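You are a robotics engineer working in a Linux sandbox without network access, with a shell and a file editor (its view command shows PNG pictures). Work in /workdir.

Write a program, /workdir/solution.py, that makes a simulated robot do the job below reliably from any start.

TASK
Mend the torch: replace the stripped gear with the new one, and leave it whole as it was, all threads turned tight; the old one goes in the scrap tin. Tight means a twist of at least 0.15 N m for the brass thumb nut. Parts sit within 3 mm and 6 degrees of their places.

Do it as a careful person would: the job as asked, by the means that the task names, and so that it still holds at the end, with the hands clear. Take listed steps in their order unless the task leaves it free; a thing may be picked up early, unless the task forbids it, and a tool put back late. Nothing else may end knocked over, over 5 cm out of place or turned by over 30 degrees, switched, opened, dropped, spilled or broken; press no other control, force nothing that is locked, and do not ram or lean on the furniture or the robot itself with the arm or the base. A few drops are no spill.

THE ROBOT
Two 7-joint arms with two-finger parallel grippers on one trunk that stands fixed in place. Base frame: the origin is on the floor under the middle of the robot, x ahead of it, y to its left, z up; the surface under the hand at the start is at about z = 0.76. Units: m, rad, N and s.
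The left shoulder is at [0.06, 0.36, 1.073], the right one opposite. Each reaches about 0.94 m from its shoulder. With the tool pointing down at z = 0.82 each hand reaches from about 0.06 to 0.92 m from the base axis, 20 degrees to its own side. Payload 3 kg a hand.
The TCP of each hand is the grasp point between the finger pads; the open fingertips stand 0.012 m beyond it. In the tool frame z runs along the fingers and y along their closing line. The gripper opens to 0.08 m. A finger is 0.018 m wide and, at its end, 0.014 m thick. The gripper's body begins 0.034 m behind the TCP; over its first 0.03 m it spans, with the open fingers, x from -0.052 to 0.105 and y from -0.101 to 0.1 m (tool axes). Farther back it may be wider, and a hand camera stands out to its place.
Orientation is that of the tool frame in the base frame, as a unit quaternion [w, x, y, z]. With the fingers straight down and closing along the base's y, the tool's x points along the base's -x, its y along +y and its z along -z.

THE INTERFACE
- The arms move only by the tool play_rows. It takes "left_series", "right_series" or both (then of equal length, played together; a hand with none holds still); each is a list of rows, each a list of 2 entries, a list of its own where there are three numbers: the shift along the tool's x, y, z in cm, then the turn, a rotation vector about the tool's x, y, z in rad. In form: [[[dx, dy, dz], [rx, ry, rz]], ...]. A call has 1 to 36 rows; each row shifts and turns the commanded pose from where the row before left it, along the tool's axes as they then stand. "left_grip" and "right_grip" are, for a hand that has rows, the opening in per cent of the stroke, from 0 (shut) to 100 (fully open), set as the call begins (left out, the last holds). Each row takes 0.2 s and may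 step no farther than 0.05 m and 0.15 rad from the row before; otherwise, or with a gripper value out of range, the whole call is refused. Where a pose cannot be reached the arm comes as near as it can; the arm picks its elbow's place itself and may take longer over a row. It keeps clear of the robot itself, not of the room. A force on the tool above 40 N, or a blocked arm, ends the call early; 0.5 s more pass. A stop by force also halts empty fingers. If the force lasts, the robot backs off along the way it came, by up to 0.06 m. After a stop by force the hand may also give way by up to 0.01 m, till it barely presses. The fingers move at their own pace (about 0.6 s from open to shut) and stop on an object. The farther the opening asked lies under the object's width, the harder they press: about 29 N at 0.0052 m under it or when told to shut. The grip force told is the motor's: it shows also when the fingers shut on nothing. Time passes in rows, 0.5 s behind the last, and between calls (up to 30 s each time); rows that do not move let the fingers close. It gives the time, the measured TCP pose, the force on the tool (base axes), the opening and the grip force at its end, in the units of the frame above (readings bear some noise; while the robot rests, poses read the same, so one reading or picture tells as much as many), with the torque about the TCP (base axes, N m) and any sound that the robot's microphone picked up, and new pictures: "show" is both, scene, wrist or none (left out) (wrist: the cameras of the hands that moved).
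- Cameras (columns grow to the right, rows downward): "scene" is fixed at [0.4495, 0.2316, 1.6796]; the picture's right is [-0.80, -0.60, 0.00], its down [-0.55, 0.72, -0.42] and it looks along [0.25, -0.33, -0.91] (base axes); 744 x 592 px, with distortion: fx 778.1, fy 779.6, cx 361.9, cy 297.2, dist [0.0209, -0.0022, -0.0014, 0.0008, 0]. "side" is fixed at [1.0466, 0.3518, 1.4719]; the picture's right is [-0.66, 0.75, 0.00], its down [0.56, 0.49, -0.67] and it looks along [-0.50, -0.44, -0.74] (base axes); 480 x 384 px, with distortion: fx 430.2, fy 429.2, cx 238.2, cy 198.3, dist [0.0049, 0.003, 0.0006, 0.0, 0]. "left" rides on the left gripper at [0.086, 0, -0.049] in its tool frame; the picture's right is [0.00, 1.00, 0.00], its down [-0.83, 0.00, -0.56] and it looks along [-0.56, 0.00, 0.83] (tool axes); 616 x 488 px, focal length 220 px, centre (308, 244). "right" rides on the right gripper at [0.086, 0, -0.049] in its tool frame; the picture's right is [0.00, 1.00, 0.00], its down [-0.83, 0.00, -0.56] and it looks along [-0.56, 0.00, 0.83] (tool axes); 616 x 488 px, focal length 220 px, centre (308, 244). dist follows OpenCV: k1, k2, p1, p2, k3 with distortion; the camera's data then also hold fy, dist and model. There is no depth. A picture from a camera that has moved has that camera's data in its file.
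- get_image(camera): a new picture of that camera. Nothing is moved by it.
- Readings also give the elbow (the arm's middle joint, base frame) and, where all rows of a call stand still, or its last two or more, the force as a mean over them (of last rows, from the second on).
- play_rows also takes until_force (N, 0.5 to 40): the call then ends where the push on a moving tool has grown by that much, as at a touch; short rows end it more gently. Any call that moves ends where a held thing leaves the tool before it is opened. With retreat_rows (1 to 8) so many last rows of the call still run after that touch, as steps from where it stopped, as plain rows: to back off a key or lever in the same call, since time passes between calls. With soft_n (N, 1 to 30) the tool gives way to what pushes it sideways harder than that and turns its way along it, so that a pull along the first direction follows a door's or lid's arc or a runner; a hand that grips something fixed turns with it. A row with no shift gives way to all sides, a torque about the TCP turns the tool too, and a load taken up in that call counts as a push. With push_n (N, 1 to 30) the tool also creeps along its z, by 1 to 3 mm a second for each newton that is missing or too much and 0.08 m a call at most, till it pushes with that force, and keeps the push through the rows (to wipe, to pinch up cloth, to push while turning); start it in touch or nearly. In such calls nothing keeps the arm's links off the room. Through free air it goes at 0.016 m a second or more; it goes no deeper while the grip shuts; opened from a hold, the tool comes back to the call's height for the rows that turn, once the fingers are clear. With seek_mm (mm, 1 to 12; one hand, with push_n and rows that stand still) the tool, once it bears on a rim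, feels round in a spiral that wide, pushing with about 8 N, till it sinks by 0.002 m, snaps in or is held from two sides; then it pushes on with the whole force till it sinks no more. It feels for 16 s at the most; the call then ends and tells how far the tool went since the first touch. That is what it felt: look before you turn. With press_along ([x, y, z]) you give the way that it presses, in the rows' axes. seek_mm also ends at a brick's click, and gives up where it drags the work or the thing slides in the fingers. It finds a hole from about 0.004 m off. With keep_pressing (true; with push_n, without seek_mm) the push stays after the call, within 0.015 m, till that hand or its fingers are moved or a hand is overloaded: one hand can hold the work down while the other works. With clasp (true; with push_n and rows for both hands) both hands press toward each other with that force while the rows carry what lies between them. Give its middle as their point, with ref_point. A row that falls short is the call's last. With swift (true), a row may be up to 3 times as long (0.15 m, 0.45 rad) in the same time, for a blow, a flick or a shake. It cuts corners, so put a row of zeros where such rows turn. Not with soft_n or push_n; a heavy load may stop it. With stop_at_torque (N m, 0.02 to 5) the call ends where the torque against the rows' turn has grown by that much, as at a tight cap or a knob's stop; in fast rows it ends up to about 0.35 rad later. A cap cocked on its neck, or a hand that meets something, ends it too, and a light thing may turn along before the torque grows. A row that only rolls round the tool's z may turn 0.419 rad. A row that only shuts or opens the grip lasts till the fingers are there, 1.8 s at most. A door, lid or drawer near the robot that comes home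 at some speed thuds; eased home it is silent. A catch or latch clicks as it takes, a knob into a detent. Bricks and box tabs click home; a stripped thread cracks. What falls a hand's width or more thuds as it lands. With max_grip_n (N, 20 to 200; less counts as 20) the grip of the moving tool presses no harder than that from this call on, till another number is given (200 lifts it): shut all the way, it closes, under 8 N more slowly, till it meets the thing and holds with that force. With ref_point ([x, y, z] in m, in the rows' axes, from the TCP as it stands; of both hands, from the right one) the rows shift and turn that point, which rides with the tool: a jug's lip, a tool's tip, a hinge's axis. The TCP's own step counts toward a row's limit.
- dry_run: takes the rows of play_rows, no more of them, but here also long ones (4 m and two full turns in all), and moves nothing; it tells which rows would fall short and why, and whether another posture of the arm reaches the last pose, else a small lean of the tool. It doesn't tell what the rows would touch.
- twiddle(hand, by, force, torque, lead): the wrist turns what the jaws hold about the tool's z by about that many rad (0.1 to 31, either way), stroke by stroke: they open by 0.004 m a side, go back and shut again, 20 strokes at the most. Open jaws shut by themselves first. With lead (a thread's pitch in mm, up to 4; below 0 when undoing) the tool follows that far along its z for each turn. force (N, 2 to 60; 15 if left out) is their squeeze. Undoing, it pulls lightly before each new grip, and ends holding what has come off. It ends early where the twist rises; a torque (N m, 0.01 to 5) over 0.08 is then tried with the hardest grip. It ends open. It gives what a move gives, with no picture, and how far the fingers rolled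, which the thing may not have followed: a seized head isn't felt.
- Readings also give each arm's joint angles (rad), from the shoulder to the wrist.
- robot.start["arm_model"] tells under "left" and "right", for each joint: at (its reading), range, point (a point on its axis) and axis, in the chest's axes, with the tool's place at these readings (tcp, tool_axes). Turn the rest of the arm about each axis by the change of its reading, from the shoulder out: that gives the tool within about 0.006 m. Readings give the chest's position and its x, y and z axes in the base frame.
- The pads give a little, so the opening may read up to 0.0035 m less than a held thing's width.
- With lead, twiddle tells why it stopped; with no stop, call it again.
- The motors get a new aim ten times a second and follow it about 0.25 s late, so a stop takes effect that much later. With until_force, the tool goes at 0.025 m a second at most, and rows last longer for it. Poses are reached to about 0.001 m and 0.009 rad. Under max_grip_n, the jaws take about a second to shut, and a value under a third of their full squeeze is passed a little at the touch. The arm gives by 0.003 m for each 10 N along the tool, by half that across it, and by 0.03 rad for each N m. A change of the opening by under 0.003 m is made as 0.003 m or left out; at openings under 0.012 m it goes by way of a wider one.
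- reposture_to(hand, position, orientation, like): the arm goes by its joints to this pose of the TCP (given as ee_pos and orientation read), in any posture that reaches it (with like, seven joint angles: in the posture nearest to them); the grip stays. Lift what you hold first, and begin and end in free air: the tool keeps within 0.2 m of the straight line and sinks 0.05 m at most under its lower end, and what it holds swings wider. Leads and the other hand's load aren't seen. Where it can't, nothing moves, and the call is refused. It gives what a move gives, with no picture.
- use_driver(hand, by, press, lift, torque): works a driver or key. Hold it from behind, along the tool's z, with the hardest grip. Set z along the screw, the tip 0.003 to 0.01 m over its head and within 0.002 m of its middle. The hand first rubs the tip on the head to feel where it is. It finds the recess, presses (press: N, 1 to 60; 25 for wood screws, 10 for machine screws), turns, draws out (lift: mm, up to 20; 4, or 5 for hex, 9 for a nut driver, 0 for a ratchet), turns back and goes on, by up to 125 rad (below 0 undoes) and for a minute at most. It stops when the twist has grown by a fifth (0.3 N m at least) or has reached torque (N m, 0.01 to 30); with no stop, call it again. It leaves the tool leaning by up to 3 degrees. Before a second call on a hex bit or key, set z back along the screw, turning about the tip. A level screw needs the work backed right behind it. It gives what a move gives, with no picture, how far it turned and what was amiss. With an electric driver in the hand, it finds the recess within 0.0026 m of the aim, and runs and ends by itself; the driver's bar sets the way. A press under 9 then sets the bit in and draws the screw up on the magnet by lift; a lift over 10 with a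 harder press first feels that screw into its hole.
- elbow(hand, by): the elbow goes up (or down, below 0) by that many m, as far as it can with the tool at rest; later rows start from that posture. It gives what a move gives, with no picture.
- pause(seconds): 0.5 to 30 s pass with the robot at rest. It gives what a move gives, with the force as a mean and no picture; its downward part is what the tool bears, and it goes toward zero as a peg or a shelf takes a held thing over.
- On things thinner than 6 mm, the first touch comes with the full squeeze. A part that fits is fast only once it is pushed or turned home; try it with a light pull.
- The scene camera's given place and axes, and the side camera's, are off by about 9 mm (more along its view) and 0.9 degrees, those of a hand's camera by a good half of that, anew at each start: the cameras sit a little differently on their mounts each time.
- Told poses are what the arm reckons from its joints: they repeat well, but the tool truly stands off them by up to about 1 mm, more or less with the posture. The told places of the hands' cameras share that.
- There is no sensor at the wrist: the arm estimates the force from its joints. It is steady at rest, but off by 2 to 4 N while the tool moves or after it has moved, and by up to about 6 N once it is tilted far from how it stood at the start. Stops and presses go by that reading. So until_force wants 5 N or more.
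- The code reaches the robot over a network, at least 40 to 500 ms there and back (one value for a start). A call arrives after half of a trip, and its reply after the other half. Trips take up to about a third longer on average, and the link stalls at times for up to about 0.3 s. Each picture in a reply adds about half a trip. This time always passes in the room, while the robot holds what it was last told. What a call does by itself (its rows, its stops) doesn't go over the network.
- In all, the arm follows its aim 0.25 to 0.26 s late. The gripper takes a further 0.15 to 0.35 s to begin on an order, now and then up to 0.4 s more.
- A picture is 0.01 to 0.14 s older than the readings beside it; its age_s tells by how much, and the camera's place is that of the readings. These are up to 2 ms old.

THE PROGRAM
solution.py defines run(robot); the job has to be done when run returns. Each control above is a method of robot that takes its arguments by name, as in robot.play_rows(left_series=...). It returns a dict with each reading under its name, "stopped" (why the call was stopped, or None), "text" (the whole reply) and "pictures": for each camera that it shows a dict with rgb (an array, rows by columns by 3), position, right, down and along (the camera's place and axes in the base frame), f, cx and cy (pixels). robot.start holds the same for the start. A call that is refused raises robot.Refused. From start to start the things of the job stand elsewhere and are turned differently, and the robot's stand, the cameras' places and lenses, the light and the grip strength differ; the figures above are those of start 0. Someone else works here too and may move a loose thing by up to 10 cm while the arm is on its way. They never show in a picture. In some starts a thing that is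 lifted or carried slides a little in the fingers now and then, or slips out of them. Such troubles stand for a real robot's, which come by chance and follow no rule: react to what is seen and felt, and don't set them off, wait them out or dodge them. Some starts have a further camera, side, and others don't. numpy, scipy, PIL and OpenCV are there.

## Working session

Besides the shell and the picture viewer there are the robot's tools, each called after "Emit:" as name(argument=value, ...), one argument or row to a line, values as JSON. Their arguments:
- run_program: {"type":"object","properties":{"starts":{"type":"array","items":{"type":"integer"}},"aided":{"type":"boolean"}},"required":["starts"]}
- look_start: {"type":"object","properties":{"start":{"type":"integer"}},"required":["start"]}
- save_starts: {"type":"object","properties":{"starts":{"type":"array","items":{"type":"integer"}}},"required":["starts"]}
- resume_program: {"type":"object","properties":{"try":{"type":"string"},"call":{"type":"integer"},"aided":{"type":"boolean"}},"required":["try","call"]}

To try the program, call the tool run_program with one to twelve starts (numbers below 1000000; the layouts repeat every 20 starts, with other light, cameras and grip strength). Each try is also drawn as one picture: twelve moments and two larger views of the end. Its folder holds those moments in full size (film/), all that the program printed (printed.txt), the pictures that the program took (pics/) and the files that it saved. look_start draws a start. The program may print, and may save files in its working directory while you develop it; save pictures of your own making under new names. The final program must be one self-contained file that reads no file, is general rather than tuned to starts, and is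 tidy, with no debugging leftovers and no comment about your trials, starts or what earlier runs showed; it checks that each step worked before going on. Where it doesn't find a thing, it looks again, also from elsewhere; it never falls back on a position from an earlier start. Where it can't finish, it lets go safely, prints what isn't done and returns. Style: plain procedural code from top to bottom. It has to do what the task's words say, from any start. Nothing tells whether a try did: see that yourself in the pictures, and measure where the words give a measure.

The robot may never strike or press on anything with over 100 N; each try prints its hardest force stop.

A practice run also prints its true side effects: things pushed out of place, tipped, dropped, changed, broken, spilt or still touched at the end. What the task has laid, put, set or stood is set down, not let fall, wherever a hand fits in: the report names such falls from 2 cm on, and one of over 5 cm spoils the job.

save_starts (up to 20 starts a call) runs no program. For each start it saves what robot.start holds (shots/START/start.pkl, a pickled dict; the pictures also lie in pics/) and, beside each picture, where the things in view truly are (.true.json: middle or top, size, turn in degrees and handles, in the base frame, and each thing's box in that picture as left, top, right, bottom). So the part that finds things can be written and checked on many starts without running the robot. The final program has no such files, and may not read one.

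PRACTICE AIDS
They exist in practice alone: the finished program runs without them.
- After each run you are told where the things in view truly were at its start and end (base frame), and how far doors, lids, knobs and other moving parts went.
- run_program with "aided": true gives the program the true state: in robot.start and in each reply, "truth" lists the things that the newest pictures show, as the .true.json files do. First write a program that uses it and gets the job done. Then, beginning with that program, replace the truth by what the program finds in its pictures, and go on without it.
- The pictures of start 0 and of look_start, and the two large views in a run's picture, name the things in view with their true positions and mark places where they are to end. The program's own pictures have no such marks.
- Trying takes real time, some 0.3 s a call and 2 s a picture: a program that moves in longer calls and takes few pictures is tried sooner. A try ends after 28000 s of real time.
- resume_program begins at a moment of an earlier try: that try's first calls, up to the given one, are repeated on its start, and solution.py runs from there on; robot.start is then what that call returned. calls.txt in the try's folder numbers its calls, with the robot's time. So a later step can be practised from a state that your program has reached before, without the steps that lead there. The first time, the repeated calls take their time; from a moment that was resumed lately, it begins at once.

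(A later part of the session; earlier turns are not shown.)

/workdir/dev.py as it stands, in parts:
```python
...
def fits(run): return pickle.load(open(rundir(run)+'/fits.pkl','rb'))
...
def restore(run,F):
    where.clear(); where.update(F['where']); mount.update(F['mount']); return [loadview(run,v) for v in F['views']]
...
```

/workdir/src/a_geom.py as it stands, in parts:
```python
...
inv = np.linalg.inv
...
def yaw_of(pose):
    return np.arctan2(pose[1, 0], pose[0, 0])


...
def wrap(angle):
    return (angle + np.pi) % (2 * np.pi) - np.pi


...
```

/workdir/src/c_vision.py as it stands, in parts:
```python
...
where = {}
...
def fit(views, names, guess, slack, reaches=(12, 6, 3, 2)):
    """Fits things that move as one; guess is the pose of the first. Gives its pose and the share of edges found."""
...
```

```bash
cd /workdir; sed -n '665,696p' runs/016_start36/log.txt | grep "#" | cut -c1-220; sed -n '405,432p' runs/016_start36/calls.txt | cut -c1-250
```

```text
    #409 [929] l n=1 0.032  (786.2 182.9 829.8 y-48.2) F=[0.1, 0.4, 0.4] Tz=-0.11 w=0.0319 g=0.1  
    #410 [932] l n=7   (786.3 183.3 839.4 y72.8) F=[-1.7, 2.0, -0.1] Tz=0.14 w=0.0319 g=0.1  
    #412 [935] l n=3   (786.0 181.6 829.6 y72.3) F=[-2.3, 1.1, 0.8] Tz=0.0 w=0.0319 g=0.1  
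    #413 [937] l n=1 0 {'max_grip_n': 36} (786.0 181.8 829.5 y72.2) F=[-3.4, 1.1, 1.3] Tz=-0.05 w=0.0239 g=38.2  
      #414 [939] l n=4  {'push_n': 18} (787.8 181.7 828.1 y66.6) F=[-2.5, 0.1, 15.8] Tz=-0.16 w=0.0236 g=38.1  
      #416 [942] l n=4  {'push_n': 18} (787.8 181.8 826.3 y61.0) F=[-3.2, 2.0, 16.5] Tz=0.06 w=0.0232 g=38.3  
      #418 [946] l n=4  {'push_n': 18} (787.6 181.5 825.6 y55.7) F=[-3.7, 1.2, 17.8] Tz=0.35 w=0.0232 g=38.4  
      #420 [949] l n=4  {'push_n': 18} (787.6 181.6 825.6 y50.3) F=[-5.1, 1.3, 17.3] Tz=0.55 w=0.0232 g=37.6  
      #422 [952] l n=4  {'push_n': 18} (787.9 181.6 825.5 y44.7) F=[-5.3, 2.4, 18.0] Tz=0.46 w=0.0232 g=38.2  
      #424 [956] l n=4  {'push_n': 18} (788.9 181.7 825.4 y39.3) F=[-4.5, 1.2, 17.4] Tz=0.42 w=0.0232 g=38.3  
      #426 [959] l n=4  {'push_n': 18} (789.0 181.6 825.4 y32.8) F=[-2.9, 1.9, 17.3] Tz=0.44 w=0.0232 g=37.8  
    #428 [963] l n=1 0.032  (789.3 181.6 825.3 y32.8) F=[-1.2, 0.9, 0.7] Tz=0.05 w=0.0323 g=0.0  
405 922.3 s play_rows
406 923.5 s play_rows
407 925.8 s play_rows
408 927.0 s play_rows
409 929.2 s play_rows
410 931.6 s play_rows
411 932.8 s play_rows
412 935.0 s play_rows
413 936.8 s play_rows
414 938.6 s play_rows
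415 939.8 s play_rows
416 942.1 s play_rows
417 943.4 s play_rows
418 945.5 s play_rows
419 946.7 s play_rows
420 948.9 s play_rows
421 950.2 s play_rows
422 952.4 s play_rows
423 953.6 s play_rows
424 955.8 s play_rows
425 957.1 s play_rows
426 959.2 s play_rows
427 960.4 s play_rows
428 963.3 s play_rows
429 966.5 s play_rows
430 967.7 s play_rows
431 969.5 s play_rows
432 971.2 s play_rows
```

```bash
cd /workdir; sed -n '836,1010p' runs/016_start31/log.txt | sed 's/^ *//; s/  */ /g' | cut -c1-140
```

```text
#569 [872] l n=4 (637.2 197.5 828.2 y-56.2) F=[0.8, 0.1, -0.5] Tz=0.1 w=0.0231 g=28.7 
nuts [(270, 818), (246, 767)] body -74.0
fit@570 head nut q=0.64 (636.3 199.4 810.6 y65.4) d=[ 0.4 0.2 -0.1 -2.9 2.2 1.2] err [ 0.3 1.4 -0.4] tilt 0
< drags_torch True 146s
#571 [875] l n=1 0.032 (637.1 197.5 828.2 y-56.2) F=[-0.2, 0.6, -0.5] Tz=0.04 w=0.0321 g=0.0 
#572 [877] l n=7 (637.4 197.6 838.1 y70.8) F=[0.8, 0.9, -1.4] Tz=0.0 w=0.0321 g=0.1 
fit@573 body q=0.69 (652.6 141.8 759.6 y-73.8) d=[-0.1 -0.5 -0.1 -0.1 10. 1.6] err [-1. 0.7 -0.4] 0.2 tilt 0
#574 [879] l n=3 (635.9 198.3 828.9 y70.3) F=[-0.3, 0.1, -1.8] Tz=0.12 w=0.0321 g=0.1 
#575 [880] l n=1 0 {'max_grip_n': 36} (635.8 198.4 828.8 y70.3) F=[0.7, -0.5, -1.8] Tz=0.16 w=0.0241 g=29.3 
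> drags_torch head nut -0.0600 0.9000
#576 [882] l n=4 {'push_n': 18} (637.1 198.1 826.7 y64.9) F=[-5.6, 1.2, 15.9] Tz=0.17 w=0.0241 g=29.2 
nuts [(270, 818), (246, 767)] body -74.0
fit@577 head nut q=0.76 (637.0 198.4 810.7 y70.3) d=[ 0.1 -1.3 0.1 3.2 -3.7 47.1] err [ 0. 0.4 -0.3] tilt 0
#578 [884] l n=4 {'push_n': 18} (637.1 197.9 825.0 y59.3) F=[-5.8, 0.3, 15.9] Tz=0.06 w=0.0236 g=28.7 
nuts [(269, 818), (246, 767)] body -74.0
fit@579 head nut q=0.79 (637.4 198.4 810.7 y70.3) d=[ 0.1 -0.3 -0. -0.1 -0.1 49.7] err [ 0.4 0.4 -0.3] tilt 0
#580 [887] l n=4 {'push_n': 18} (637.3 197.5 824.9 y53.5) F=[-4.1, 0.0, 17.6] Tz=0.12 w=0.0233 g=29.2 
nuts [(269, 818), (246, 767)] body -74.0
fit@581 head nut q=0.82 (637.8 198.4 810.7 y70.1) d=[ 0.1 -0.4 0. 2.5 1.9 47.4] err [-0.2 0.4 -0.3] tilt 0
#582 [889] l n=4 {'push_n': 18} (638.0 197.7 824.8 y48.2) F=[-4.7, 0.3, 17.2] Tz=0.45 w=0.0233 g=29.8 
nuts [(266, 818), (247, 767)] body -75.0
fit@583 head nut q=0.84 (638.6 198.2 810.7 y69.9) d=[ 0.2 -0.9 0. 0.5 1.1 46.1] err [-0.4 0.2 -0.3] tilt 0
#584 [891] l n=4 {'push_n': 18} (638.0 197.8 824.8 y42.7) F=[-4.2, -0.2, 17.1] Tz=0.27 w=0.0233 g=28.7 
nuts [(261, 818), (247, 767)] body -75.0
fit@585 head nut q=0.79 (638.6 198.2 810.8 y69.9) d=[ 0. -0. 0.1 -1.1 0.5 50. ] err [-0.4 0.2 -0.2] tilt 0
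#586 [894] l n=4 {'push_n': 18} (637.9 197.9 824.8 y37.1) F=[-4.3, 0.6, 17.1] Tz=0.4 w=0.0233 g=29.3 
nuts [(257, 818), (247, 767)] body -75.0
fit@587 head nut q=0.81 (638.5 198.4 810.8 y69.9) d=[ 0.1 0.2 0. -0.8 -0.2 49.2] err [-0.5 0.4 -0.2] tilt 0
#588 [896] l n=4 {'push_n': 18} (638.2 198.0 824.8 y31.1) F=[-4.3, 0.0, 17.7] Tz=0.51 w=0.0233 g=28.9 
nuts [(252, 818), (247, 767)] body -75.0
fit@589 head nut q=0.77 (638.9 198.0 810.9 y69.7) d=[-0.3 -0.5 0.1 0.2 0.9 47.4] err [-0.1 -0. -0.1] tilt 0
#590 [899] l n=4 {'push_n': 18} (638.5 197.5 824.9 y25.4) F=[-0.6, 1.1, 16.7] Tz=0.3 w=0.0235 g=29.6 
nuts [(250, 818), (249, 767)] body -77.0
fit@591 head nut q=0.76 (639.3 197.9 810.6 y67.5) d=[ 0.1 -0.4 -0.3 -0.9 -2.5 10.5] err [ 0.3 -0.1 -0.4] tilt 0
#592 [901] l n=4 {'push_n': 18} (638.6 197.6 824.9 y19.6) F=[-0.6, 0.5, 17.4] Tz=0.33 w=0.024 g=28.8 
nuts [(249, 818), (249, 767)] body -77.0
fit@593 head nut q=0.78 (639.5 197.9 810.4 y67.5) d=[ 0.1 -0.1 -0.1 -1. -2.5 50.4] err [ 0.5 -0.1 -0.6] tilt 0
< drags_torch False 71s
#594 [904] l n=1 0.032 (638.4 197.7 824.9 y19.3) F=[0.7, 0.2, -0.6] Tz=-0.05 w=0.0318 g=0.1 
#595 [907] l n=11 (636.2 198.6 824.7 y166.1) F=[-1.2, 1.2, -1.7] Tz=0.07 w=0.0318 g=0.0 
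fit@596 body q=0.71 (651.5 139.8 759.6 y-77.0) d=[ 0.2 -1.7 0.6 -4.3 -5. -3.4] err [-0.5 0.1 -0.3] -0.0 tilt 0
#597 [909] l n=2 (638.8 197.4 828.0 y166.3) F=[-0.3, -0.2, -2.0] Tz=0.04 w=0.0318 g=0.1 
#598 [910] l n=1 0 {'max_grip_n': 36} (638.8 197.6 828.0 y166.9) F=[0.4, -0.4, -0.7] Tz=0.18 w=0.0235 g=29.0 
> drags_torch head nut 0.0760 0.2760
#599 [912] l n=4 (639.1 197.7 828.0 y172.4) F=[0.7, 0.5, -1.4] Tz=0.14 w=0.0233 g=28.8 
nuts [(250, 818), (248, 767)] body -76.0
fit@600 head nut q=0.73 (638.5 197.7 810.8 y168.0) d=[ -0.3 -0.1 0.1 1.8 -6.9 -25. ] err [-0.5 0.7 -0.2] tilt 0
#601 [914] l n=4 (638.9 197.4 827.9 y177.9) F=[0.2, 1.1, -1.2] Tz=-0.03 w=0.0233 g=28.9 
nuts [(250, 818), (243, 767)] body -71.0
fit@602 head nut q=0.74 (638.2 196.9 810.8 y172.6) d=[ 0.1 0.8 -0. 1.4 -1.1 29.6] err [-0.8 -0.1 -0.2] tilt 0
< drags_torch True 15s
#603 [917] l n=1 0.032 (638.9 197.5 828.0 y178.1) F=[-0.5, 0.4, -1.4] Tz=0.02 w=0.0323 g=0.0 
#604 [918] l n=5 (638.8 197.9 877.8 y178.1) F=[-0.7, 0.5, 0.1] Tz=-0.02 w=0.0323 g=0.0 
< tighten True 399s
< screw_on None 425s
ck11 screw_on head nut call 604 t=918 real=1442
> screw_on tail nut
> pick tail nut
> grasp left tail nut
#605 [923] l n=20 0.032 (608.8 -72.6 827.6 y-60.3) F=[0.0, 0.6, -1.5] Tz=0.02 w=0.0323 g=0.1 
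> find left tail nut
fit@606 tail nut q=1.00 (608.5 -72.0 760.0 y-60.2) d=[ 0.2 -0.2 0. 0. -0. -0. ] err [-0.5 0. 0. ] tilt 0
< find True 1s
#607 [925] l n=3 (608.9 -71.6 807.8 y-59.9) F=[-0.4, -0.1, 0.3] Tz=0.09 w=0.0323 g=0.0 
#608 [927] l n=8 {'until_force': 7} (608.3 -71.5 777.5 y-60.4) F=[0.0, -0.1, -0.6] Tz=-0.07 w=0.0323 g=0.0 
#609 [928] l n=1 0 {'max_grip_n': 36} (608.4 -71.4 777.4 y-60.4) F=[-0.1, 0.0, -0.8] Tz=-0.04 w=0.0241 g=29.2 
< grasp True 6s
> lift left tail nut
#610 [930] l n=5 (608.1 -71.5 796.8 y-60.4) F=[-1.1, 0.1, -1.5] Tz=-0.07 w=0.0241 g=29.3 
look@611 held tail nut err [-0.3 -0.6 0.5] tilt 0 w=0.0241
fit@611 tail nut q=0.52 (607.7 -72.6 779.3 y-60.2) d=[ 0. 0. -0.2 -0.1 -0. -0. ] err [-0.3 -0.6 0.3] tilt 0
< lift True 3s
> insert tail nut (79.5 0.0 57.2 y131.7)
#612 [936] l n=22 (684.1 64.9 864.6 y60.3) F=[0.6, -0.9, -2.3] Tz=0.02 w=0.0241 g=29.3 
> find left body
look@613 held tail nut err [0.2 0.5 0.5] tilt 1 w=0.0241
fit@613 body q=0.85 (657.9 139.8 761.1 y-71.0) d=[ 1. 0.5 1.1 3.5 1.4 -0.3] err [ 0.1 -0.6 1.1] -0.0 tilt 0
< find True 1s
#614 [937] l n=1 {'until_force': 7} (683.8 64.2 865.8 y60.8) F=[-0.5, -1.1, -2.4] Tz=-0.07 w=0.0241 g=29.0 
look@615 held tail nut err [-0. 0.8 -0.1] tilt 0 w=0.0241
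fit@615 body q=0.83 (658.2 140.2 761.0 y-71.0) d=[-0.2 0.4 -0.1 2.1 0.1 0.8] err [ 0.4 -0.3 1. ] 0.0 tilt 0
fit@615 tail nut q=0.59 (684.0 64.8 847.8 y61.0) d=[ 0. 0. -0.1 -0.1 1.8 -0. ] err [-0. 0.8 -0.2] tilt 0
#616 [940] l n=5 {'until_force': 7} (683.6 63.7 845.9 y60.3) F=[-0.5, 1.0, -0.6] Tz=0.11 w=0.0241 g=28.7 
look@617 held tail nut err [-0.3 0.5 0.6] tilt 1 w=0.0241
fit@617 body q=0.85 (658.1 140.0 761.1 y-70.9) d=[ 0.1 -0.2 0.1 0.9 -0.3 0.7] err [ 0.3 -0.5 1.1] 0.1 tilt 0
fit@617 tail nut q=0.65 (683.6 64.5 828.5 y60.5) d=[ 0. 0. -0.1 -0.2 1.9 0. ] err [-0.4 0.5 0.5] tilt 1
#618 [942] l n=1 {'until_force': 7} (683.7 64.5 847.2 y60.7) F=[-0.4, -0.7, -1.9] Tz=0.03 w=0.0241 g=28.8 
#619 [943] l n=4 {'until_force': 7} (683.0 63.9 834.1 y60.7) F=[0.7, -0.9, -0.1] Tz=0.09 w=0.0241 g=28.8 
look@620 held tail nut err [ 0.1 0.4 -0.2] tilt 0 w=0.0241
fit@620 tail nut q=0.50 (683.1 64.4 816.9 y60.8) d=[ 0. 0. 0.1 -0.1 0.6 -0. ] err [ 0.1 0.4 -0.1] tilt 0
< insert True 17s
> tighten tail nut
#621 [948] l n=12 {'push_n': 10} (684.6 64.0 833.1 y157.0) F=[1.7, 1.2, 9.2] Tz=0.0 w=0.0241 g=28.7 
#622 [950] l n=1 0.032 (684.4 64.0 833.1 y157.0) F=[-0.8, 1.0, -1.8] Tz=0.03 w=0.0321 g=0.0 
#623 [953] l n=13 (683.5 64.3 837.6 y60.9) F=[0.2, -0.5, -0.4] Tz=-0.01 w=0.0321 g=0.1 
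fit@624 body q=0.75 (658.3 138.5 760.5 y-71.3) d=[ 1.5 -0.3 -0.5 2.3 3.1 -6. ] err [-0.3 -0.9 0.7] -0.3 tilt 0
#625 [954] l n=1 (683.5 62.8 834.4 y60.4) F=[-1.3, -1.0, -1.2] Tz=0.12 w=0.0321 g=0.1 
#626 [956] l n=1 0 {'max_grip_n': 36} (683.5 62.9 834.5 y60.4) F=[-1.4, -0.8, -0.9] Tz=0.12 w=0.0235 g=29.4 
#627 [959] l n=12 (683.8 61.6 834.7 y156.6) F=[-1.5, 0.3, -2.3] Tz=0.0 w=0.0233 g=29.4 
#628 [962] l n=1 0.032 (684.2 62.5 834.1 y156.6) F=[-0.2, -0.5, -1.3] Tz=0.06 w=0.0323 g=0.0 
#629 [965] l n=13 (684.3 63.0 844.4 y61.4) F=[0.1, 0.2, -0.1] Tz=0.15 w=0.0323 g=0.0 
fit@630 body q=0.77 (658.3 136.4 760.8 y-72.1) d=[ 2. -0.7 0.3 2. -2.5 -13.9] err [ 0. -0.9 0.9] -0.1 tilt 0
#631 [967] l n=3 (682.0 60.1 833.8 y59.6) F=[0.7, -0.9, -0.8] Tz=0.14 w=0.0323 g=0.0 
#632 [968] l n=1 0 {'max_grip_n': 36} (682.1 60.1 833.8 y59.6) F=[0.7, -0.9, -0.6] Tz=0.14 w=0.0238 g=29.0 
#633 [971] l n=12 (682.2 60.0 833.4 y156.5) F=[1.0, -1.4, -1.5] Tz=-0.06 w=0.0236 g=29.3 
#634 [972] l n=1 0.032 (682.3 59.7 834.1 y156.6) F=[0.0, -0.4, -1.1] Tz=-0.13 w=0.0316 g=0.0 
#635 [976] l n=13 (681.6 59.4 844.0 y60.5) F=[-0.5, -0.7, -0.8] Tz=0.07 w=0.0316 g=0.0 
fit@636 body q=0.84 (657.7 135.8 760.9 y-73.3) d=[ 0.4 -0.8 0.1 2.3 -0.5 -20.4] err [-0.1 -0.4 0.9] -0.3 tilt 0
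#637 [978] l n=3 (680.9 59.7 833.1 y59.5) F=[0.0, -0.3, -0.5] Tz=0.08 w=0.0316 g=0.0 
#638 [979] l n=1 0 {'max_grip_n': 36} (681.1 59.7 833.2 y59.5) F=[0.3, -0.3, -0.5] Tz=0.07 w=0.0241 g=28.7 
#639 [982] l n=12 (680.5 59.3 833.0 y156.2) F=[0.1, 0.0, -0.7] Tz=0.09 w=0.0241 g=28.7 
#640 [984] l n=1 0.032 (680.7 59.3 833.2 y156.3) F=[-1.0, -0.6, -0.7] Tz=0.08 w=0.0321 g=0.1 
#641 [987] l n=13 (680.0 58.8 842.9 y60.6) F=[-0.4, 0.1, -1.2] Tz=-0.08 w=0.0321 g=0.0 
fit@642 body q=0.80 (657.8 134.7 760.9 y-73.8) d=[ 1. -0.2 0. 0.9 -0.2 -8.9] err [ 0.2 -0.3 1. ] 0.2 tilt 0
#643 [989] l n=3 (679.7 57.5 833.2 y59.6) F=[-1.1, 0.5, -0.7] Tz=0.1 w=0.0321 g=0.0 
#644 [990] l n=1 0 {'max_grip_n': 36} (679.6 57.5 833.2 y59.6) F=[-1.0, 0.3, -0.5] Tz=0.1 w=0.0236 g=29.0 
#645 [993] l n=12 (679.7 58.0 832.5 y156.3) F=[0.5, -0.2, -0.8] Tz=0.09 w=0.0236 g=28.6 
#646 [994] l n=1 0.032 (679.8 57.9 833.5 y156.3) F=[0.4, 0.0, -1.2] Tz=0.12 w=0.0316 g=0.0 
#647 [997] l n=13 (679.9 57.5 843.2 y60.5) F=[-0.8, 0.1, 0.1] Tz=-0.02 w=0.0316 g=0.0 
fit@648 body q=0.75 (656.9 133.8 760.8 y-74.8) d=[ 0.7 -1.1 -0.1 1. -0.6 -18.6] err [-0.1 -1.2 0.8] 0.2 tilt 0
#649 [1000] l n=3 (677.1 56.4 832.2 y58.8) F=[-1.3, 1.0, -0.6] Tz=0.06 w=0.0316 g=0.1 
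#650 [1001] l n=1 0 {'max_grip_n': 36} (677.1 56.3 832.2 y58.8) F=[-1.4, 1.0, -0.6] Tz=0.07 w=0.0235 g=28.4 
#651 [1004] l n=12 (677.0 56.8 831.3 y156.3) F=[-0.2, -1.0, -1.2] Tz=0.07 w=0.0233 g=29.5 
#652 [1005] l n=1 0.032 (677.1 56.7 832.5 y156.3) F=[0.0, -0.2, -2.1] Tz=-0.01 w=0.0323 g=0.1 
#653 [1008] l n=13 (677.7 57.1 842.9 y60.4) F=[-0.2, 0.2, -2.3] Tz=0.17 w=0.0323 g=0.0 
fit@654 body q=0.75 (655.8 133.6 761.2 y-76.7) d=[ -0.2 -1.1 0.4 -0.6 0.6 -32.7] err [-0.4 -1.1 1.2] -0.7 tilt 0
#655 [1010] l n=3 (673.5 55.6 831.1 y58.1) F=[-0.4, -1.0, -1.5] Tz=0.23 w=0.0323 g=0.1 
#656 [1011] l n=1 0 {'max_grip_n': 36} (673.4 55.6 831.1 y57.6) F=[-0.1, -0.7, 0.3] Tz=0.07 w=0.024 g=28.7 
#657 [1015] l n=12 (673.2 55.3 830.5 y156.1) F=[0.0, 0.7, -0.3] Tz=0.06 w=0.0238 g=29.1 
#658 [1017] l n=1 0.032 (673.3 55.2 830.9 y156.1) F=[-0.2, -0.4, -1.0] Tz=0.0 w=0.0318 g=0.0 
#659 [1020] l n=13 (673.4 55.2 841.0 y60.3) F=[-0.5, -0.9, -1.6] Tz=0.01 w=0.0318 g=0.1 
fit@660 body q=0.76 (654.4 133.0 761.1 y-78.5) d=[ 0.3 -1.5 -0.1 -1. -0.6 -30.8] err [ 0. -0.6 1.1] -0.5 tilt 0
#661 [1022] l n=3 (670.3 54.3 830.5 y57.7) F=[0.1, -0.4, 0.1] Tz=0.2 w=0.0318 g=0.0 
#662 [1024] l n=1 0 {'max_grip_n': 36} (670.3 54.4 830.5 y57.7) F=[0.6, -0.2, 0.2] Tz=0.21 w=0.0241 g=28.5 
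#663 [1026] l n=10 (670.3 54.5 830.5 y-153.1) F=[0.1, -0.1, -1.1] Tz=0.05 w=0.0241 g=28.9 
#664 [1027] l n=1 0.032 (670.2 54.2 831.0 y-153.2) F=[-0.3, 0.4, -1.5] Tz=0.08 w=0.0321 g=0.1 
#665 [1030] l n=11 (670.5 55.4 840.6 y59.7) F=[-0.3, 0.3, -0.8] Tz=-0.03 w=0.0321 g=0.1 
fit@666 body q=0.75 (653.2 130.0 761.1 y-79.8) d=[ 2.6 -1.7 0. -0.6 -0.2 -22.9] err [-0.6 -0.4 1.2] 0.2 tilt 0
#667 [1032] l n=3 (666.8 52.1 829.8 y58.2) F=[0.3, 0.4, -0.6] Tz=0.01 w=0.0321 g=0.1 
#668 [1034] l n=1 0 {'max_grip_n': 36} (666.7 52.2 830.1 y58.1) F=[-0.4, -0.3, -1.0] Tz=0.06 w=0.024 g=29.1 
> drags_torch tail nut -0.0500 9
#669 [1035] l n=4 (667.0 51.6 830.0 y52.5) F=[-0.9, 2.5, -1.8] Tz=-0.02 w=0.024 g=29.2 
nuts [(250, 818), (119, 818)] body -80.0
fit@670 tail nut q=0.77 (667.3 51.3 811.8 y58.2) d=[ 0.2 -0.6 -0.6 3.3 0.9 52.2] err [-0.7 -0.7 0.8] tilt 0
#671 [1037] l n=4 (666.9 51.6 830.0 y46.9) F=[-0.9, 0.2, -0.4] Tz=0.06 w=0.024 g=29.2 
nuts [(250, 818), (114, 818)] body -80.0
fit@672 tail nut q=0.75 (667.5 51.6 811.8 y58.2) d=[ 0.3 0.1 0. 1.1 0.3 50.2] err [-0.5 -0.4 0.8] tilt 0
#673 [1040] l n=4 (666.8 51.7 830.0 y41.1) F=[-0.8, -0.1, 0.4] Tz=0.12 w=0.024 g=29.3 
nuts [(250, 818), (108, 818)] body -80.0
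fit@674 tail nut q=0.75 (667.6 51.3 811.8 y58.2) d=[-0.2 -0.3 -0.1 -0.3 0.8 50.9] err [-0.4 -0.7 0.8] tilt 0
#675 [1042] l n=4 (666.7 51.9 830.0 y35.3) F=[-0.5, -1.4, 0.4] Tz=0.07 w=0.024 g=29.2 
nuts [(250, 818), (102, 818)] body -80.0
fit@676 tail nut q=0.72 (667.3 51.4 811.7 y58.2) d=[-0. 0.2 -0. -2.2 -1.8 48.8] err [-0.7 -0.6 0.7] tilt 0
#677 [1045] l n=4 (666.6 52.0 830.0 y29.8) F=[-0.5, 0.9, -0.8] Tz=0.09 w=0.024 g=28.8 
nuts [(250, 818), (97, 818)] body -80.0
fit@678 tail nut q=0.76 (667.9 52.7 811.3 y58.2) d=[ 1.4 0.3 -0.5 3.5 2.9 49.9] err [-0.1 0.7 0.3] tilt 0
#679 [1047] l n=4 (667.2 52.1 830.3 y23.9) F=[-1.5, 0.9, 0.1] Tz=-0.03 w=0.024 g=29.2 
nuts [(249, 818), (90, 818)] body -79.0
fit@680 tail nut q=0.70 (668.3 51.1 811.9 y58.4) d=[-1.1 -1.3 0.6 -4.5 -0.4 55.1] err [-0.7 -0.9 0.9] tilt 0
#681 [1050] l n=4 (666.8 51.2 830.0 y18.4) F=[-0.7, 1.0, -1.3] Tz=0.09 w=0.024 g=29.0 
nuts [(250, 818), (85, 818)] body -80.0
fit@682 tail nut q=0.70 (668.2 50.7 812.2 y58.2) d=[-0.5 -0.1 0.3 -2.4 0.8 45.9] err [ 0.2 -0.3 1.2] tilt 0
#683 [1052] l n=4 (666.7 51.4 830.0 y12.7) F=[-0.2, -0.3, -1.7] Tz=0.11 w=0.024 g=28.6 
nuts [(250, 818), (80, 818)] body -80.0
fit@684 tail nut q=0.68 (667.8 50.8 812.0 y58.2) d=[-0.1 0.4 -0.2 -0.3 -2.6 49.9] err [-0.2 -0.2 1. ] tilt 0
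#685 [1054] l n=4 (666.7 51.5 830.0 y6.9) F=[0.8, 0.4, -0.7] Tz=0.03 w=0.024 g=28.9 
nuts [(250, 818), (74, 818)] body -80.0
fit@686 tail nut q=0.71 (667.9 50.8 811.6 y58.1) d=[ 0. -0.1 -0.4 -4.4 1.1 48. ] err [-0.1 -0.2 0.6] tilt 0
#687 [1057] l n=4 (666.7 51.7 830.0 y1.0) F=[-1.1, -0.5, -1.2] Tz=-0.01 w=0.024 g=29.0 
nuts [(250, 818), (68, 818)] body -80.0
fit@688 tail nut q=0.68 (667.6 51.0 811.4 y58.1) d=[-0. 0.3 -0.1 -2.3 -1.6 49.7] err [-0.4 -0. 0.4] tilt 0
#689 [1059] l n=4 (666.9 51.6 830.0 y-4.5) F=[0.2, 0.4, -0.1] Tz=0.0 w=0.024 g=28.6 
nuts [(250, 818), (63, 818)] body -80.0
fit@690 tail nut q=0.66 (668.0 50.8 811.7 y58.2) d=[ 0.1 -0.4 0.2 -0.5 1.8 52. ] err [ 0. -0.2 0.7] tilt 0
#691 [1062] l n=4 (666.9 51.8 830.0 y-10.6) F=[-0.5, -0.4, -0.3] Tz=0.16 w=0.024 g=29.0 
```

```bash
cd /workdir; sed -n '1010,1075p' runs/016_start31/log.txt | sed 's/^ *//; s/  */ /g; s/ tilt 0//' | grep -v "^#.* l n=4 (" | cut -c1-130 | tail -36
```

```text
nuts [(250, 818), (34, 818)] body -80.0
fit@700 tail nut q=0.59 (667.5 50.9 811.1 y58.0) d=[-0.2 0.1 0.1 1.2 1.5 50. ] err [-0.5 -0.1 0.1]
nuts [(250, 818), (28, 818)] body -80.0
fit@702 tail nut q=0.57 (666.8 50.8 812.0 y59.8) d=[-0.5 0.5 1. 3.4 -8.3 81.1] err [-0.2 0.8 1. ]
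nuts [(250, 818), (23, 818)] body -80.0
fit@704 tail nut q=0.58 (667.2 51.4 811.7 y59.4) d=[ 0.7 0. -0.3 1.4 -4.8 43.4] err [-0.8 1.4 0.7]
nuts [(250, 818), (17, 818)] body -80.0
fit@706 tail nut q=0.57 (667.8 51.2 811.4 y59.5) d=[ 0.2 -0.6 -0.3 1.9 -1.4 52.4] err [-0.2 1.2 0.4]
nuts [(250, 818), (11, 818)] body -80.0
fit@708 tail nut q=0.49 (667.7 51.5 811.2 y59.5) d=[ 0.2 0.2 -0.2 1.6 1.1 48.9] err [-0.3 1.5 0.2]
nuts [(250, 818), (5, 818)] body -80.0
fit@710 tail nut q=0.50 (667.5 51.6 811.6 y59.1) d=[ 0.2 0.4 0.1 1.1 3. 41.6] err [-0.5 1.6 0.6]
nuts [(250, 818), (1, 818)] body -80.0
fit@712 tail nut q=0.50 (667.5 51.5 811.3 y58.8) d=[ 0.1 0.3 -0.1 2.1 5.8 36.4] err [0.5 1.5 0.3]
nuts [(250, 818), (0, 818)] body -80.0
fit@714 tail nut q=0.48 (667.6 51.5 811.1 y58.9) d=[ 0.2 0.3 -0.4 2.5 5.6 38.2] err [0.6 1.5 0.1]
nuts [(250, 818), (0, 818)] body -80.0
fit@716 tail nut q=0.42 (667.4 51.5 810.8 y58.6) d=[ 0. 0.5 -0.6 1.7 7.4 33.5] err [ 0.4 1.5 -0.2]
nuts [(250, 818), (358, 818)] body -82.0
fit@718 tail nut q=0.43 (666.5 51.5 811.0 y56.9) d=[-0.5 1.3 -0.4 -1.5 6.7 3.5] err [-0.5 1.5 0. ]
nuts [(249, 818), (356, 818)] body -86.0
fit@720 tail nut q=0.47 (667.3 51.5 811.2 y52.3) d=[ -0.1 0.5 -0.2 -2.7 7.2 -76.6] err [0.3 1.5 0.2]
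nuts [(249, 818), (356, 818)] body -91.0
fit@722 tail nut q=0.46 (666.3 51.5 811.2 y47.1) d=[ -0.6 1.4 -0.2 -2.5 5.2 -166.2] err [0.3 2.5 0.2]
nuts [(250, 818), (356, 818)] body -97.0
fit@724 tail nut q=0.19 (666.8 51.2 811.4 y57.8) d=[-0.5 0.8 -0.1 0.2 0.3 18.9] err [-0.2 1.2 0.4]
nuts [(250, 818), (356, 818)] body -102.0
fit@726 tail nut q=0.22 (666.0 50.6 811.3 y55.7) d=[ -1.5 1.1 -0.2 -0.4 -0.3 -16.4] err [-0. 0.6 0.3]
nuts [(250, 818), (356, 818)] body -108.0
fit@728 tail nut q=0.20 (666.8 51.5 811.4 y54.4) d=[ -0.3 1. -0.1 -0.1 0.1 -39.3] err [0.8 1.5 0.4]
nuts [(250, 818), (356, 818)] body -113.0
fit@730 tail nut q=0.20 (667.2 53.3 813.2 y56.4) d=[ 1.5 1.6 1.7 -0.2 0.3 -4. ] err [1.2 3.3 2.2]
nuts [(250, 818), (350, 818)] body -113.0
fit@732 tail nut q=0.20 (664.8 49.5 809.9 y57.3) d=[-3.1 1.5 -1.4 -0.4 0.7 10.6] err [-1.2 -0.5 -1.1]
nuts [(250, 818), (348, 818)] body -115.0
fit@734 tail nut q=0.15 (661.1 48.9 808.9 y53.2) d=[ -5.7 4.3 -2.4 2.3 0.5 -61.2] err [-4.9 -1.1 -2.1]
```

```bash
cd /workdir; grep -n "drags_torch\|^ck\|Not done" runs/016_start30/log.txt | tail -24;  grep -A60 "> drags_torch .* nut -0.06" runs/016_start30/log.txt | grep "nuts\|drags\|tighten"  | sed 's/^ *//' | cut -c1-100
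```

```text
219:    < drags_torch False 61s
632:ck4 take_nuts_off  call 535 t=884 real=1289
661:ck5 take_out cover call 547 t=913 real=1329
690:ck6 take_out bridge call 559 t=940 real=1352
724:ck7 take_old_gear_out  call 574 t=972 real=1383
767:ck8 mount_part new gear call 594 t=1009 real=1426
810:ck9 mount_part bridge call 614 t=1042 real=1457
857:ck10 mount_part cover call 636 t=1089 real=1523
942:    > drags_torch head nut -0.0500 9
1003:    < drags_torch True 155s
1009:    > drags_torch head nut -0.0600 0.9000
1037:    < drags_torch False 85s
1043:    > drags_torch head nut 0.0779 0.2779
1047:    < drags_torch True 7s
1052:ck11 screw_on head nut call 772 t=1338 real=1972
1443:    > drags_torch tail nut -0.0500 9
1498:    < drags_torch True 122s
1504:    > drags_torch tail nut -0.0600 0.9000
1535:    < drags_torch True 83s
1541:    > drags_torch tail nut 0.0978 0.2978
1551:    < drags_torch True 29s
1556:ck12 screw_on tail nut call 1219 t=2012 real=2928
1591:ck13 swing_crank  call 1239 t=2049 real=2971
1609:ck14 slide_torch  call 1248 t=2065 real=2992
> drags_torch head nut -0.0600 0.9000
nuts [(22, 818), (236, 767)] body -56.0
nuts [(17, 818), (236, 767)] body -56.0
nuts [(13, 818), (236, 767)] body -56.0
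nuts [(8, 818), (236, 767)] body -56.0
nuts [(4, 818), (237, 767)] body -57.0
nuts [(3, 818), (237, 767)] body -57.0
nuts [(3, 818), (237, 767)] body -57.0
nuts [(2, 818), (237, 767)] body -57.0
nuts [(2, 818), (237, 767)] body -57.0
< drags_torch False 85s
> drags_torch head nut 0.0779 0.2779
nuts [(2, 818), (231, 767)] body -51.0
< drags_torch True 7s
< tighten True 419s
> drags_torch tail nut -0.0600 0.9000
nuts [(2, 818), (315, 818)] body -49.0
nuts [(2, 818), (312, 818)] body -49.0
nuts [(3, 818), (309, 818)] body -50.0
nuts [(3, 818), (308, 818)] body -50.0
nuts [(3, 818), (307, 818)] body -50.0
nuts [(3, 818), (307, 818)] body -51.0
nuts [(3, 818), (307, 818)] body -51.0
nuts [(3, 818), (307, 818)] body -51.0
nuts [(3, 818), (305, 818)] body -53.0
< drags_torch True 83s
> drags_torch tail nut 0.0978 0.2978
nuts [(3, 818), (305, 818)] body -48.0
nuts [(3, 818), (305, 818)] body -43.0
nuts [(3, 818), (306, 818)] body -42.0
< drags_torch True 29s
< tighten True 922s
```

```bash
cd /workdir; ls runs/016_start30 | head -30; cat runs/016_start30/printed.txt | tail -5; cat t7.py t8.py dev.py | head -120
```

```text
calls.txt
ck1.pkl
ck10.pkl
ck11.pkl
ck12.pkl
ck13.pkl
ck14.pkl
ck2.pkl
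ck3.pkl
ck4.pkl
ck5.pkl
ck6.pkl
ck7.pkl
ck8.pkl
ck9.pkl
film
film.png
fits.pkl
log.txt
pics
printed.txt
solution.py
Done.
from dev import *
import sys
ims=[]
for spec in sys.argv[1:]:
  run,calls,*nm=spec.split(':')
  for c in map(int,calls.split(',')):
    Fs=[F for F in fits(run) if F['views'][-1]['call']==c and (not nm or F['names'][0].startswith(nm[0]))]; F=Fs[0]
    v=restore(run,F)[-1]
    im=drawfit(v,F['names'],k=1,box_=(0,0,616,488),poses=posed(F['names'],F['pose']))
    ims.append(im)
tile(ims,3,'v/a.png')
from dev import *
import sys
ims=[]
for spec in sys.argv[2:]:
  run,calls=spec.split(':'); 
  for c in map(int,calls.split(',')):
    F=[F for F in fits(run) if F['views'][-1]['call']==c][-1]
    vs=restore(run,F); v=vs[-1]; h=int(sys.argv[1])
    p,q=fit(vs,F['names'],F['guess'],F['slack'],*F['a']); v['name']+=' %.2f'%q
    u=pixels(camera_of(v),F['guess'][:3,3]+[0,0,.008]).astype(int); u=np.clip(u,h,[616-h,488-h])
    ims.append(drawfit(v,F['names'],k=max(1,round(200/h)),box_=(u[0]-h,u[1]-h,u[0]+h,u[1]+h),poses=posed(F['names'],p)))
tile(ims,4,'v/a.png')
import sys,glob,os,pickle,time,json; sys.path.insert(0,'/workdir')
for f in sorted(glob.glob('/workdir/src/*.py')): exec(compile(open(f).read(),f,'exec'))
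from tools import tile,label,zoom,start,truth
from PIL import Image
np.set_printoptions(precision=2,suppress=True,linewidth=200)
def rundir(r): return sorted(glob.glob(f'/workdir/runs/{r}'))[-1]
def picfiles(run,h): return [f for f in sorted(glob.glob(f'{rundir(run)}/pics/*_{h}.png'),key=lambda f:int(f.split('/')[-1].split('_')[0])) if not f.endswith(f'/000_{h}.png')]
def PV(run,h,k,opening,tool=None):
    f=picfiles(run,h)[k]
    if tool is None:
        c=json.load(open(f[:-4]+'.json')); tool=twist(c['position'],Rotation.from_matrix(np.transpose([c[a] for a in('right','down','along')])).as_rotvec())@inv(LENS)
    v=make_view(h,np.array(Image.open(f).convert('RGB')),tool,opening); v['name']=run[:3]+run[9:]+f' {h[0]}{k}'; return v
def drawfit(v,names,k=3,pad=25,box_=None,poses=None):
    P,n,st,src=visible_edges(v,names,poses or where); uv=pixels(camera_of(v),P)
    if len(P)==0: return v['rgb'].copy()
    o,c=find_edges(v['image'],uv,n,st,3)
    x0,y0=np.maximum(uv.min(0)-pad,0).astype(int); x1,y1=np.minimum(uv.max(0)+pad,[616,488]).astype(int)
    if box_: x0,y0,x1,y1=box_
    z=zoom(v['rgb'],x0,y0,x1,y1,k,.8,0)
    for (a,b),oo,cc in zip(uv,o,c): cv2.circle(z,(int((a-x0+.5)*k),int((b-y0+.5)*k)),1,(0,255,0) if cc>0 and abs(oo)<1.5 else (255,0,255),-1)
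    return label(z,v.get('name',''),col=(0,255,255))
def fits(run): return pickle.load(open(rundir(run)+'/fits.pkl','rb'))
_maps={}
def picmap(run):
    if run not in _maps:
        fs=sorted([f for f in glob.glob(f'{rundir(run)}/pics/*.png') if f.endswith(('left.png','right.png')) and not f.split('/')[-1].startswith('000')],key=lambda f:int(f.split('/')[-1].split('_')[0]))
        import re
        L=[(int(n),int(k)) for n,k in re.findall(r'#(\d+) \[\d+\] . n=(\d+)',open(rundir(run)+'/log.txt').read())]
        cov={c for n,k in L for c in range(n-(k+35)//36+1,n+1)}; first=min(cov)
        looks=[c for c in range(first,max(cov)+3) if c not in cov]
        if first>2:
            looks=[c for c in looks if c<=max(max(cov),max(F['views'][-1]['call'] for F in fits(run)))]; fs=fs[-len(looks):]
        _maps[run]=dict(zip(looks,fs))
    return _maps[run]
def loadview(run,v):
    f=v.get('file') and rundir(run)+'/'+v['file'] or picmap(run)[v['call']]
    w=make_view(v['hand'],np.array(Image.open(f).convert('RGB')),v['tool'],v['opening']); w['name']=f"{run[:3]}s{run[9:]}@{v['call']}"; w['truth']=v['truth']; w['call']=v['call']; w['file']=f
    return w
def restore(run,F):
    where.clear(); where.update(F['where']); mount.update(F['mount']); return [loadview(run,v) for v in F['views']]
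def posed(names,pose): return {**where,**{n:pose@inv(where[names[0]])@where[n] for n in names}}
```

```bash
cd /workdir; export OMP_NUM_THREADS=1; python3 t7.py 016_start31:670,700,716,720 016_start36:374,419
```

```text
(no output)
```

View /workdir/v/a.png

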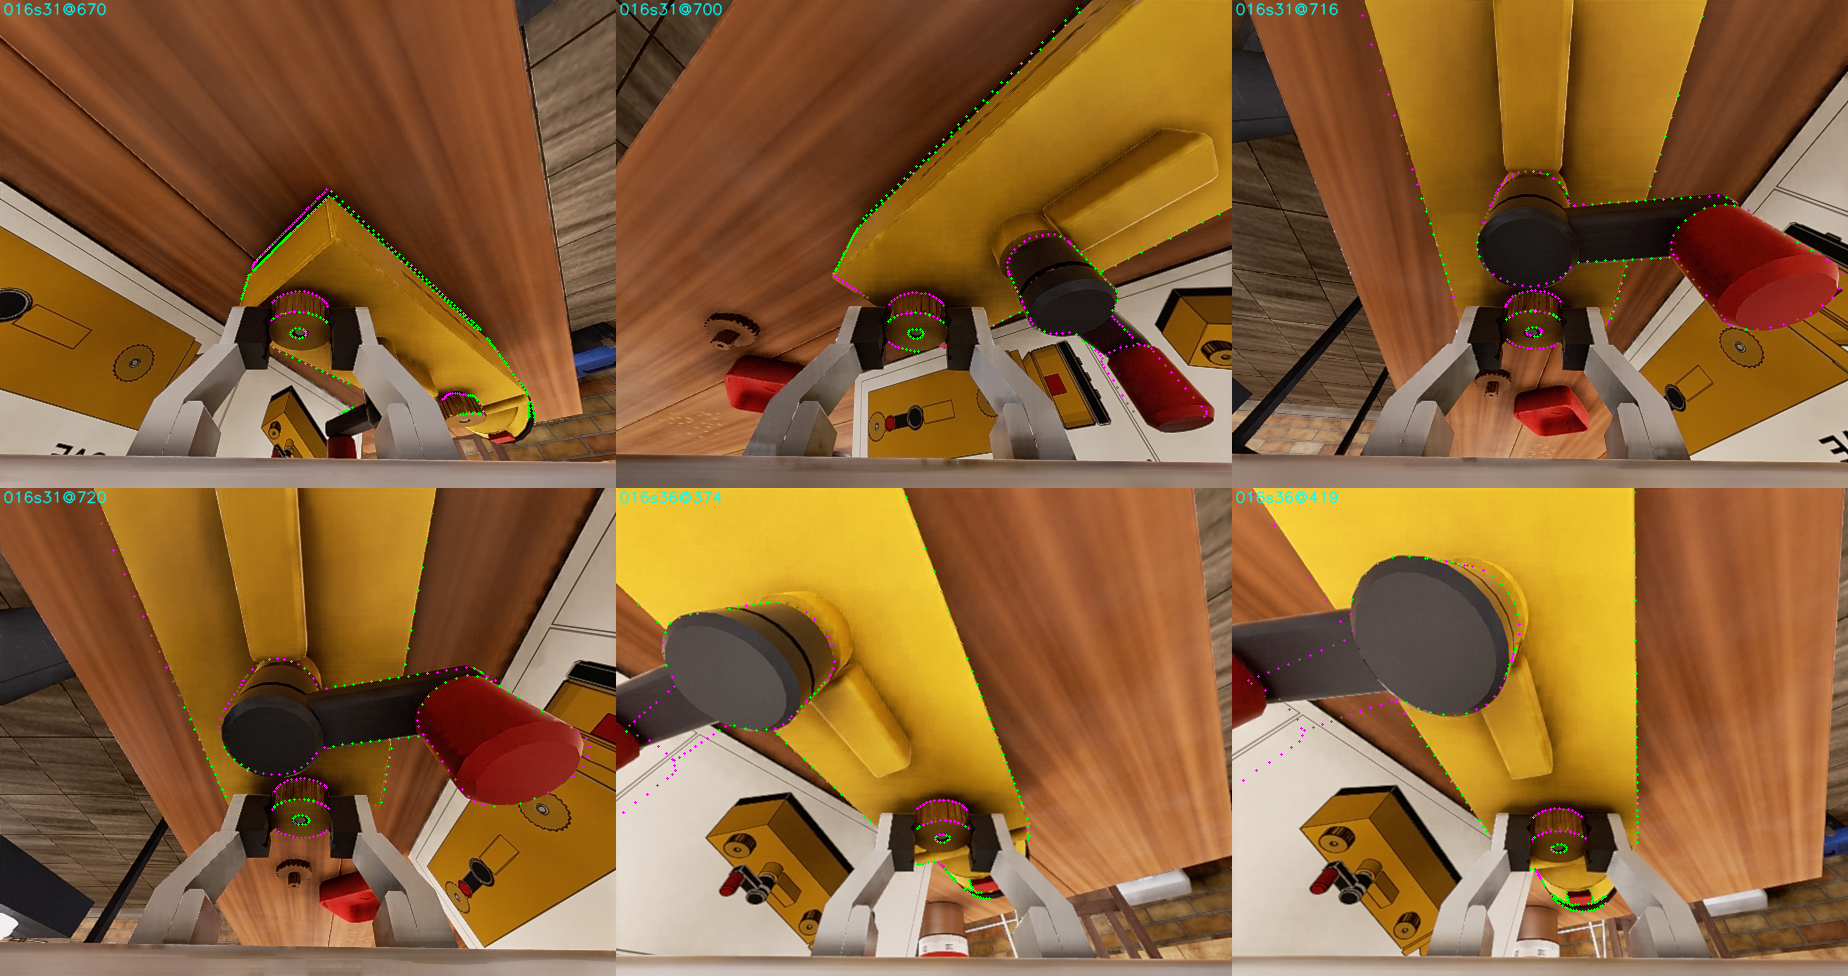

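```bash
cd /workdir; export OMP_NUM_THREADS=1; cat > t12.py <<'E'
from dev import *
import sys
def body_truth(tr):
    b=[o for o in tr or [] if 'torch body' in o['name']]
    return b[0] if b else None
for run in sys.argv[2:]:
    rows=[]
    Fs=[F for F in fits(run) if len(F['a']) and F['a'][0]==(16,10,6,3,2) and 'cover' in F['names']]
    for F in Fs[::int(sys.argv[1])]:
        vs=restore(run,F); b=body_truth(vs[-1]['truth'])
        if b is None: continue
        out=[F['views'][-1]['call'],F['names'][0]]
        for drop in ((),('crank',)):
            names=[n for n in F['names'] if n not in drop]
            p,q=fit(vs,names,F['guess'],F['slack'],*F['a'])
            B=p@inv(where[names[0]])@where['body']
            out+=[q,np.degrees(wrap(yaw_of(B)-np.radians(b['yaw'])))]
        rows.append(out)
    for piv in ('body','head nut','tail nut'):
        R=np.array([r[2:] for r in rows if r[1]==piv]).reshape(-1,4)
        ok=(abs(R[:,1])<6)|(abs(R[:,3])<6); R=R[ok]
        if len(R): print(run,piv,len(R),'with crank q min/p10/med',np.percentile(R[:,0],[0,10,50]),'err max',abs(R[:,1]).max().round(1),'| without',np.percentile(R[:,2],[0,10,50]),'err max',abs(R[:,3]).max().round(1),'lost q',[round(r[4],2) for r in rows if r[1]==piv and abs(r[5])>6][:8])
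E
time python3 t12.py 1 016_start31 016_start36 & time python3 t12.py 2 016_start30; wait
```

```text
016_start30 body 75 with crank q min/p10/med [0.58 0.61 0.78] err max 0.8 | without [0.69 0.73 0.82] err max 0.9 lost q []
016_start30 head nut 17 with crank q min/p10/med [0.67 0.71 0.78] err max 0.8 | without [0.67 0.71 0.83] err max 0.8 lost q []
016_start30 tail nut 18 with crank q min/p10/med [0.44 0.53 0.61] err max 1.1 | without [0.61 0.63 0.68] err max 0.9 lost q []
016_start31 body 66 with crank q min/p10/med [0.65 0.69 0.79] err max 0.7 | without [0.72 0.75 0.84] err max 0.7 lost q [np.float64(0.1)]
016_start31 head nut 39 with crank q min/p10/med [0.61 0.66 0.77] err max 0.6 | without [0.61 0.67 0.81] err max 0.7 lost q []
016_start31 tail nut 33 with crank q min/p10/med [0.42 0.48 0.66] err max 1.9 | without [0.44 0.59 0.73] err max 2.8 lost q [np.float64(0.41), np.float64(0.37), np.float64(0.36), np.float64(0.27), np.float64(0.25), np.float64(0.2), np.float64(0.18), np.float64(0.23)]
016_start36 body 29 with crank q min/p10/med [0.61 0.64 0.69] err max 0.5 | without [0.65 0.71 0.77] err max 0.5 lost q [np.float64(0.08)]
016_start36 head nut 34 with crank q min/p10/med [0.56 0.59 0.7 ] err max 0.6 | without [0.68 0.69 0.8 ] err max 0.6 lost q []
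016_start36 tail nut 6 with crank q min/p10/med [0.6  0.6  0.61] err max 0.3 | without [0.63 0.64 0.65] err max 0.3 lost q []
real	0m50.586s
user	0m49.814s
sys	0m0.244s

real	1m40.671s
user	1m39.785s
sys	0m0.457s
```

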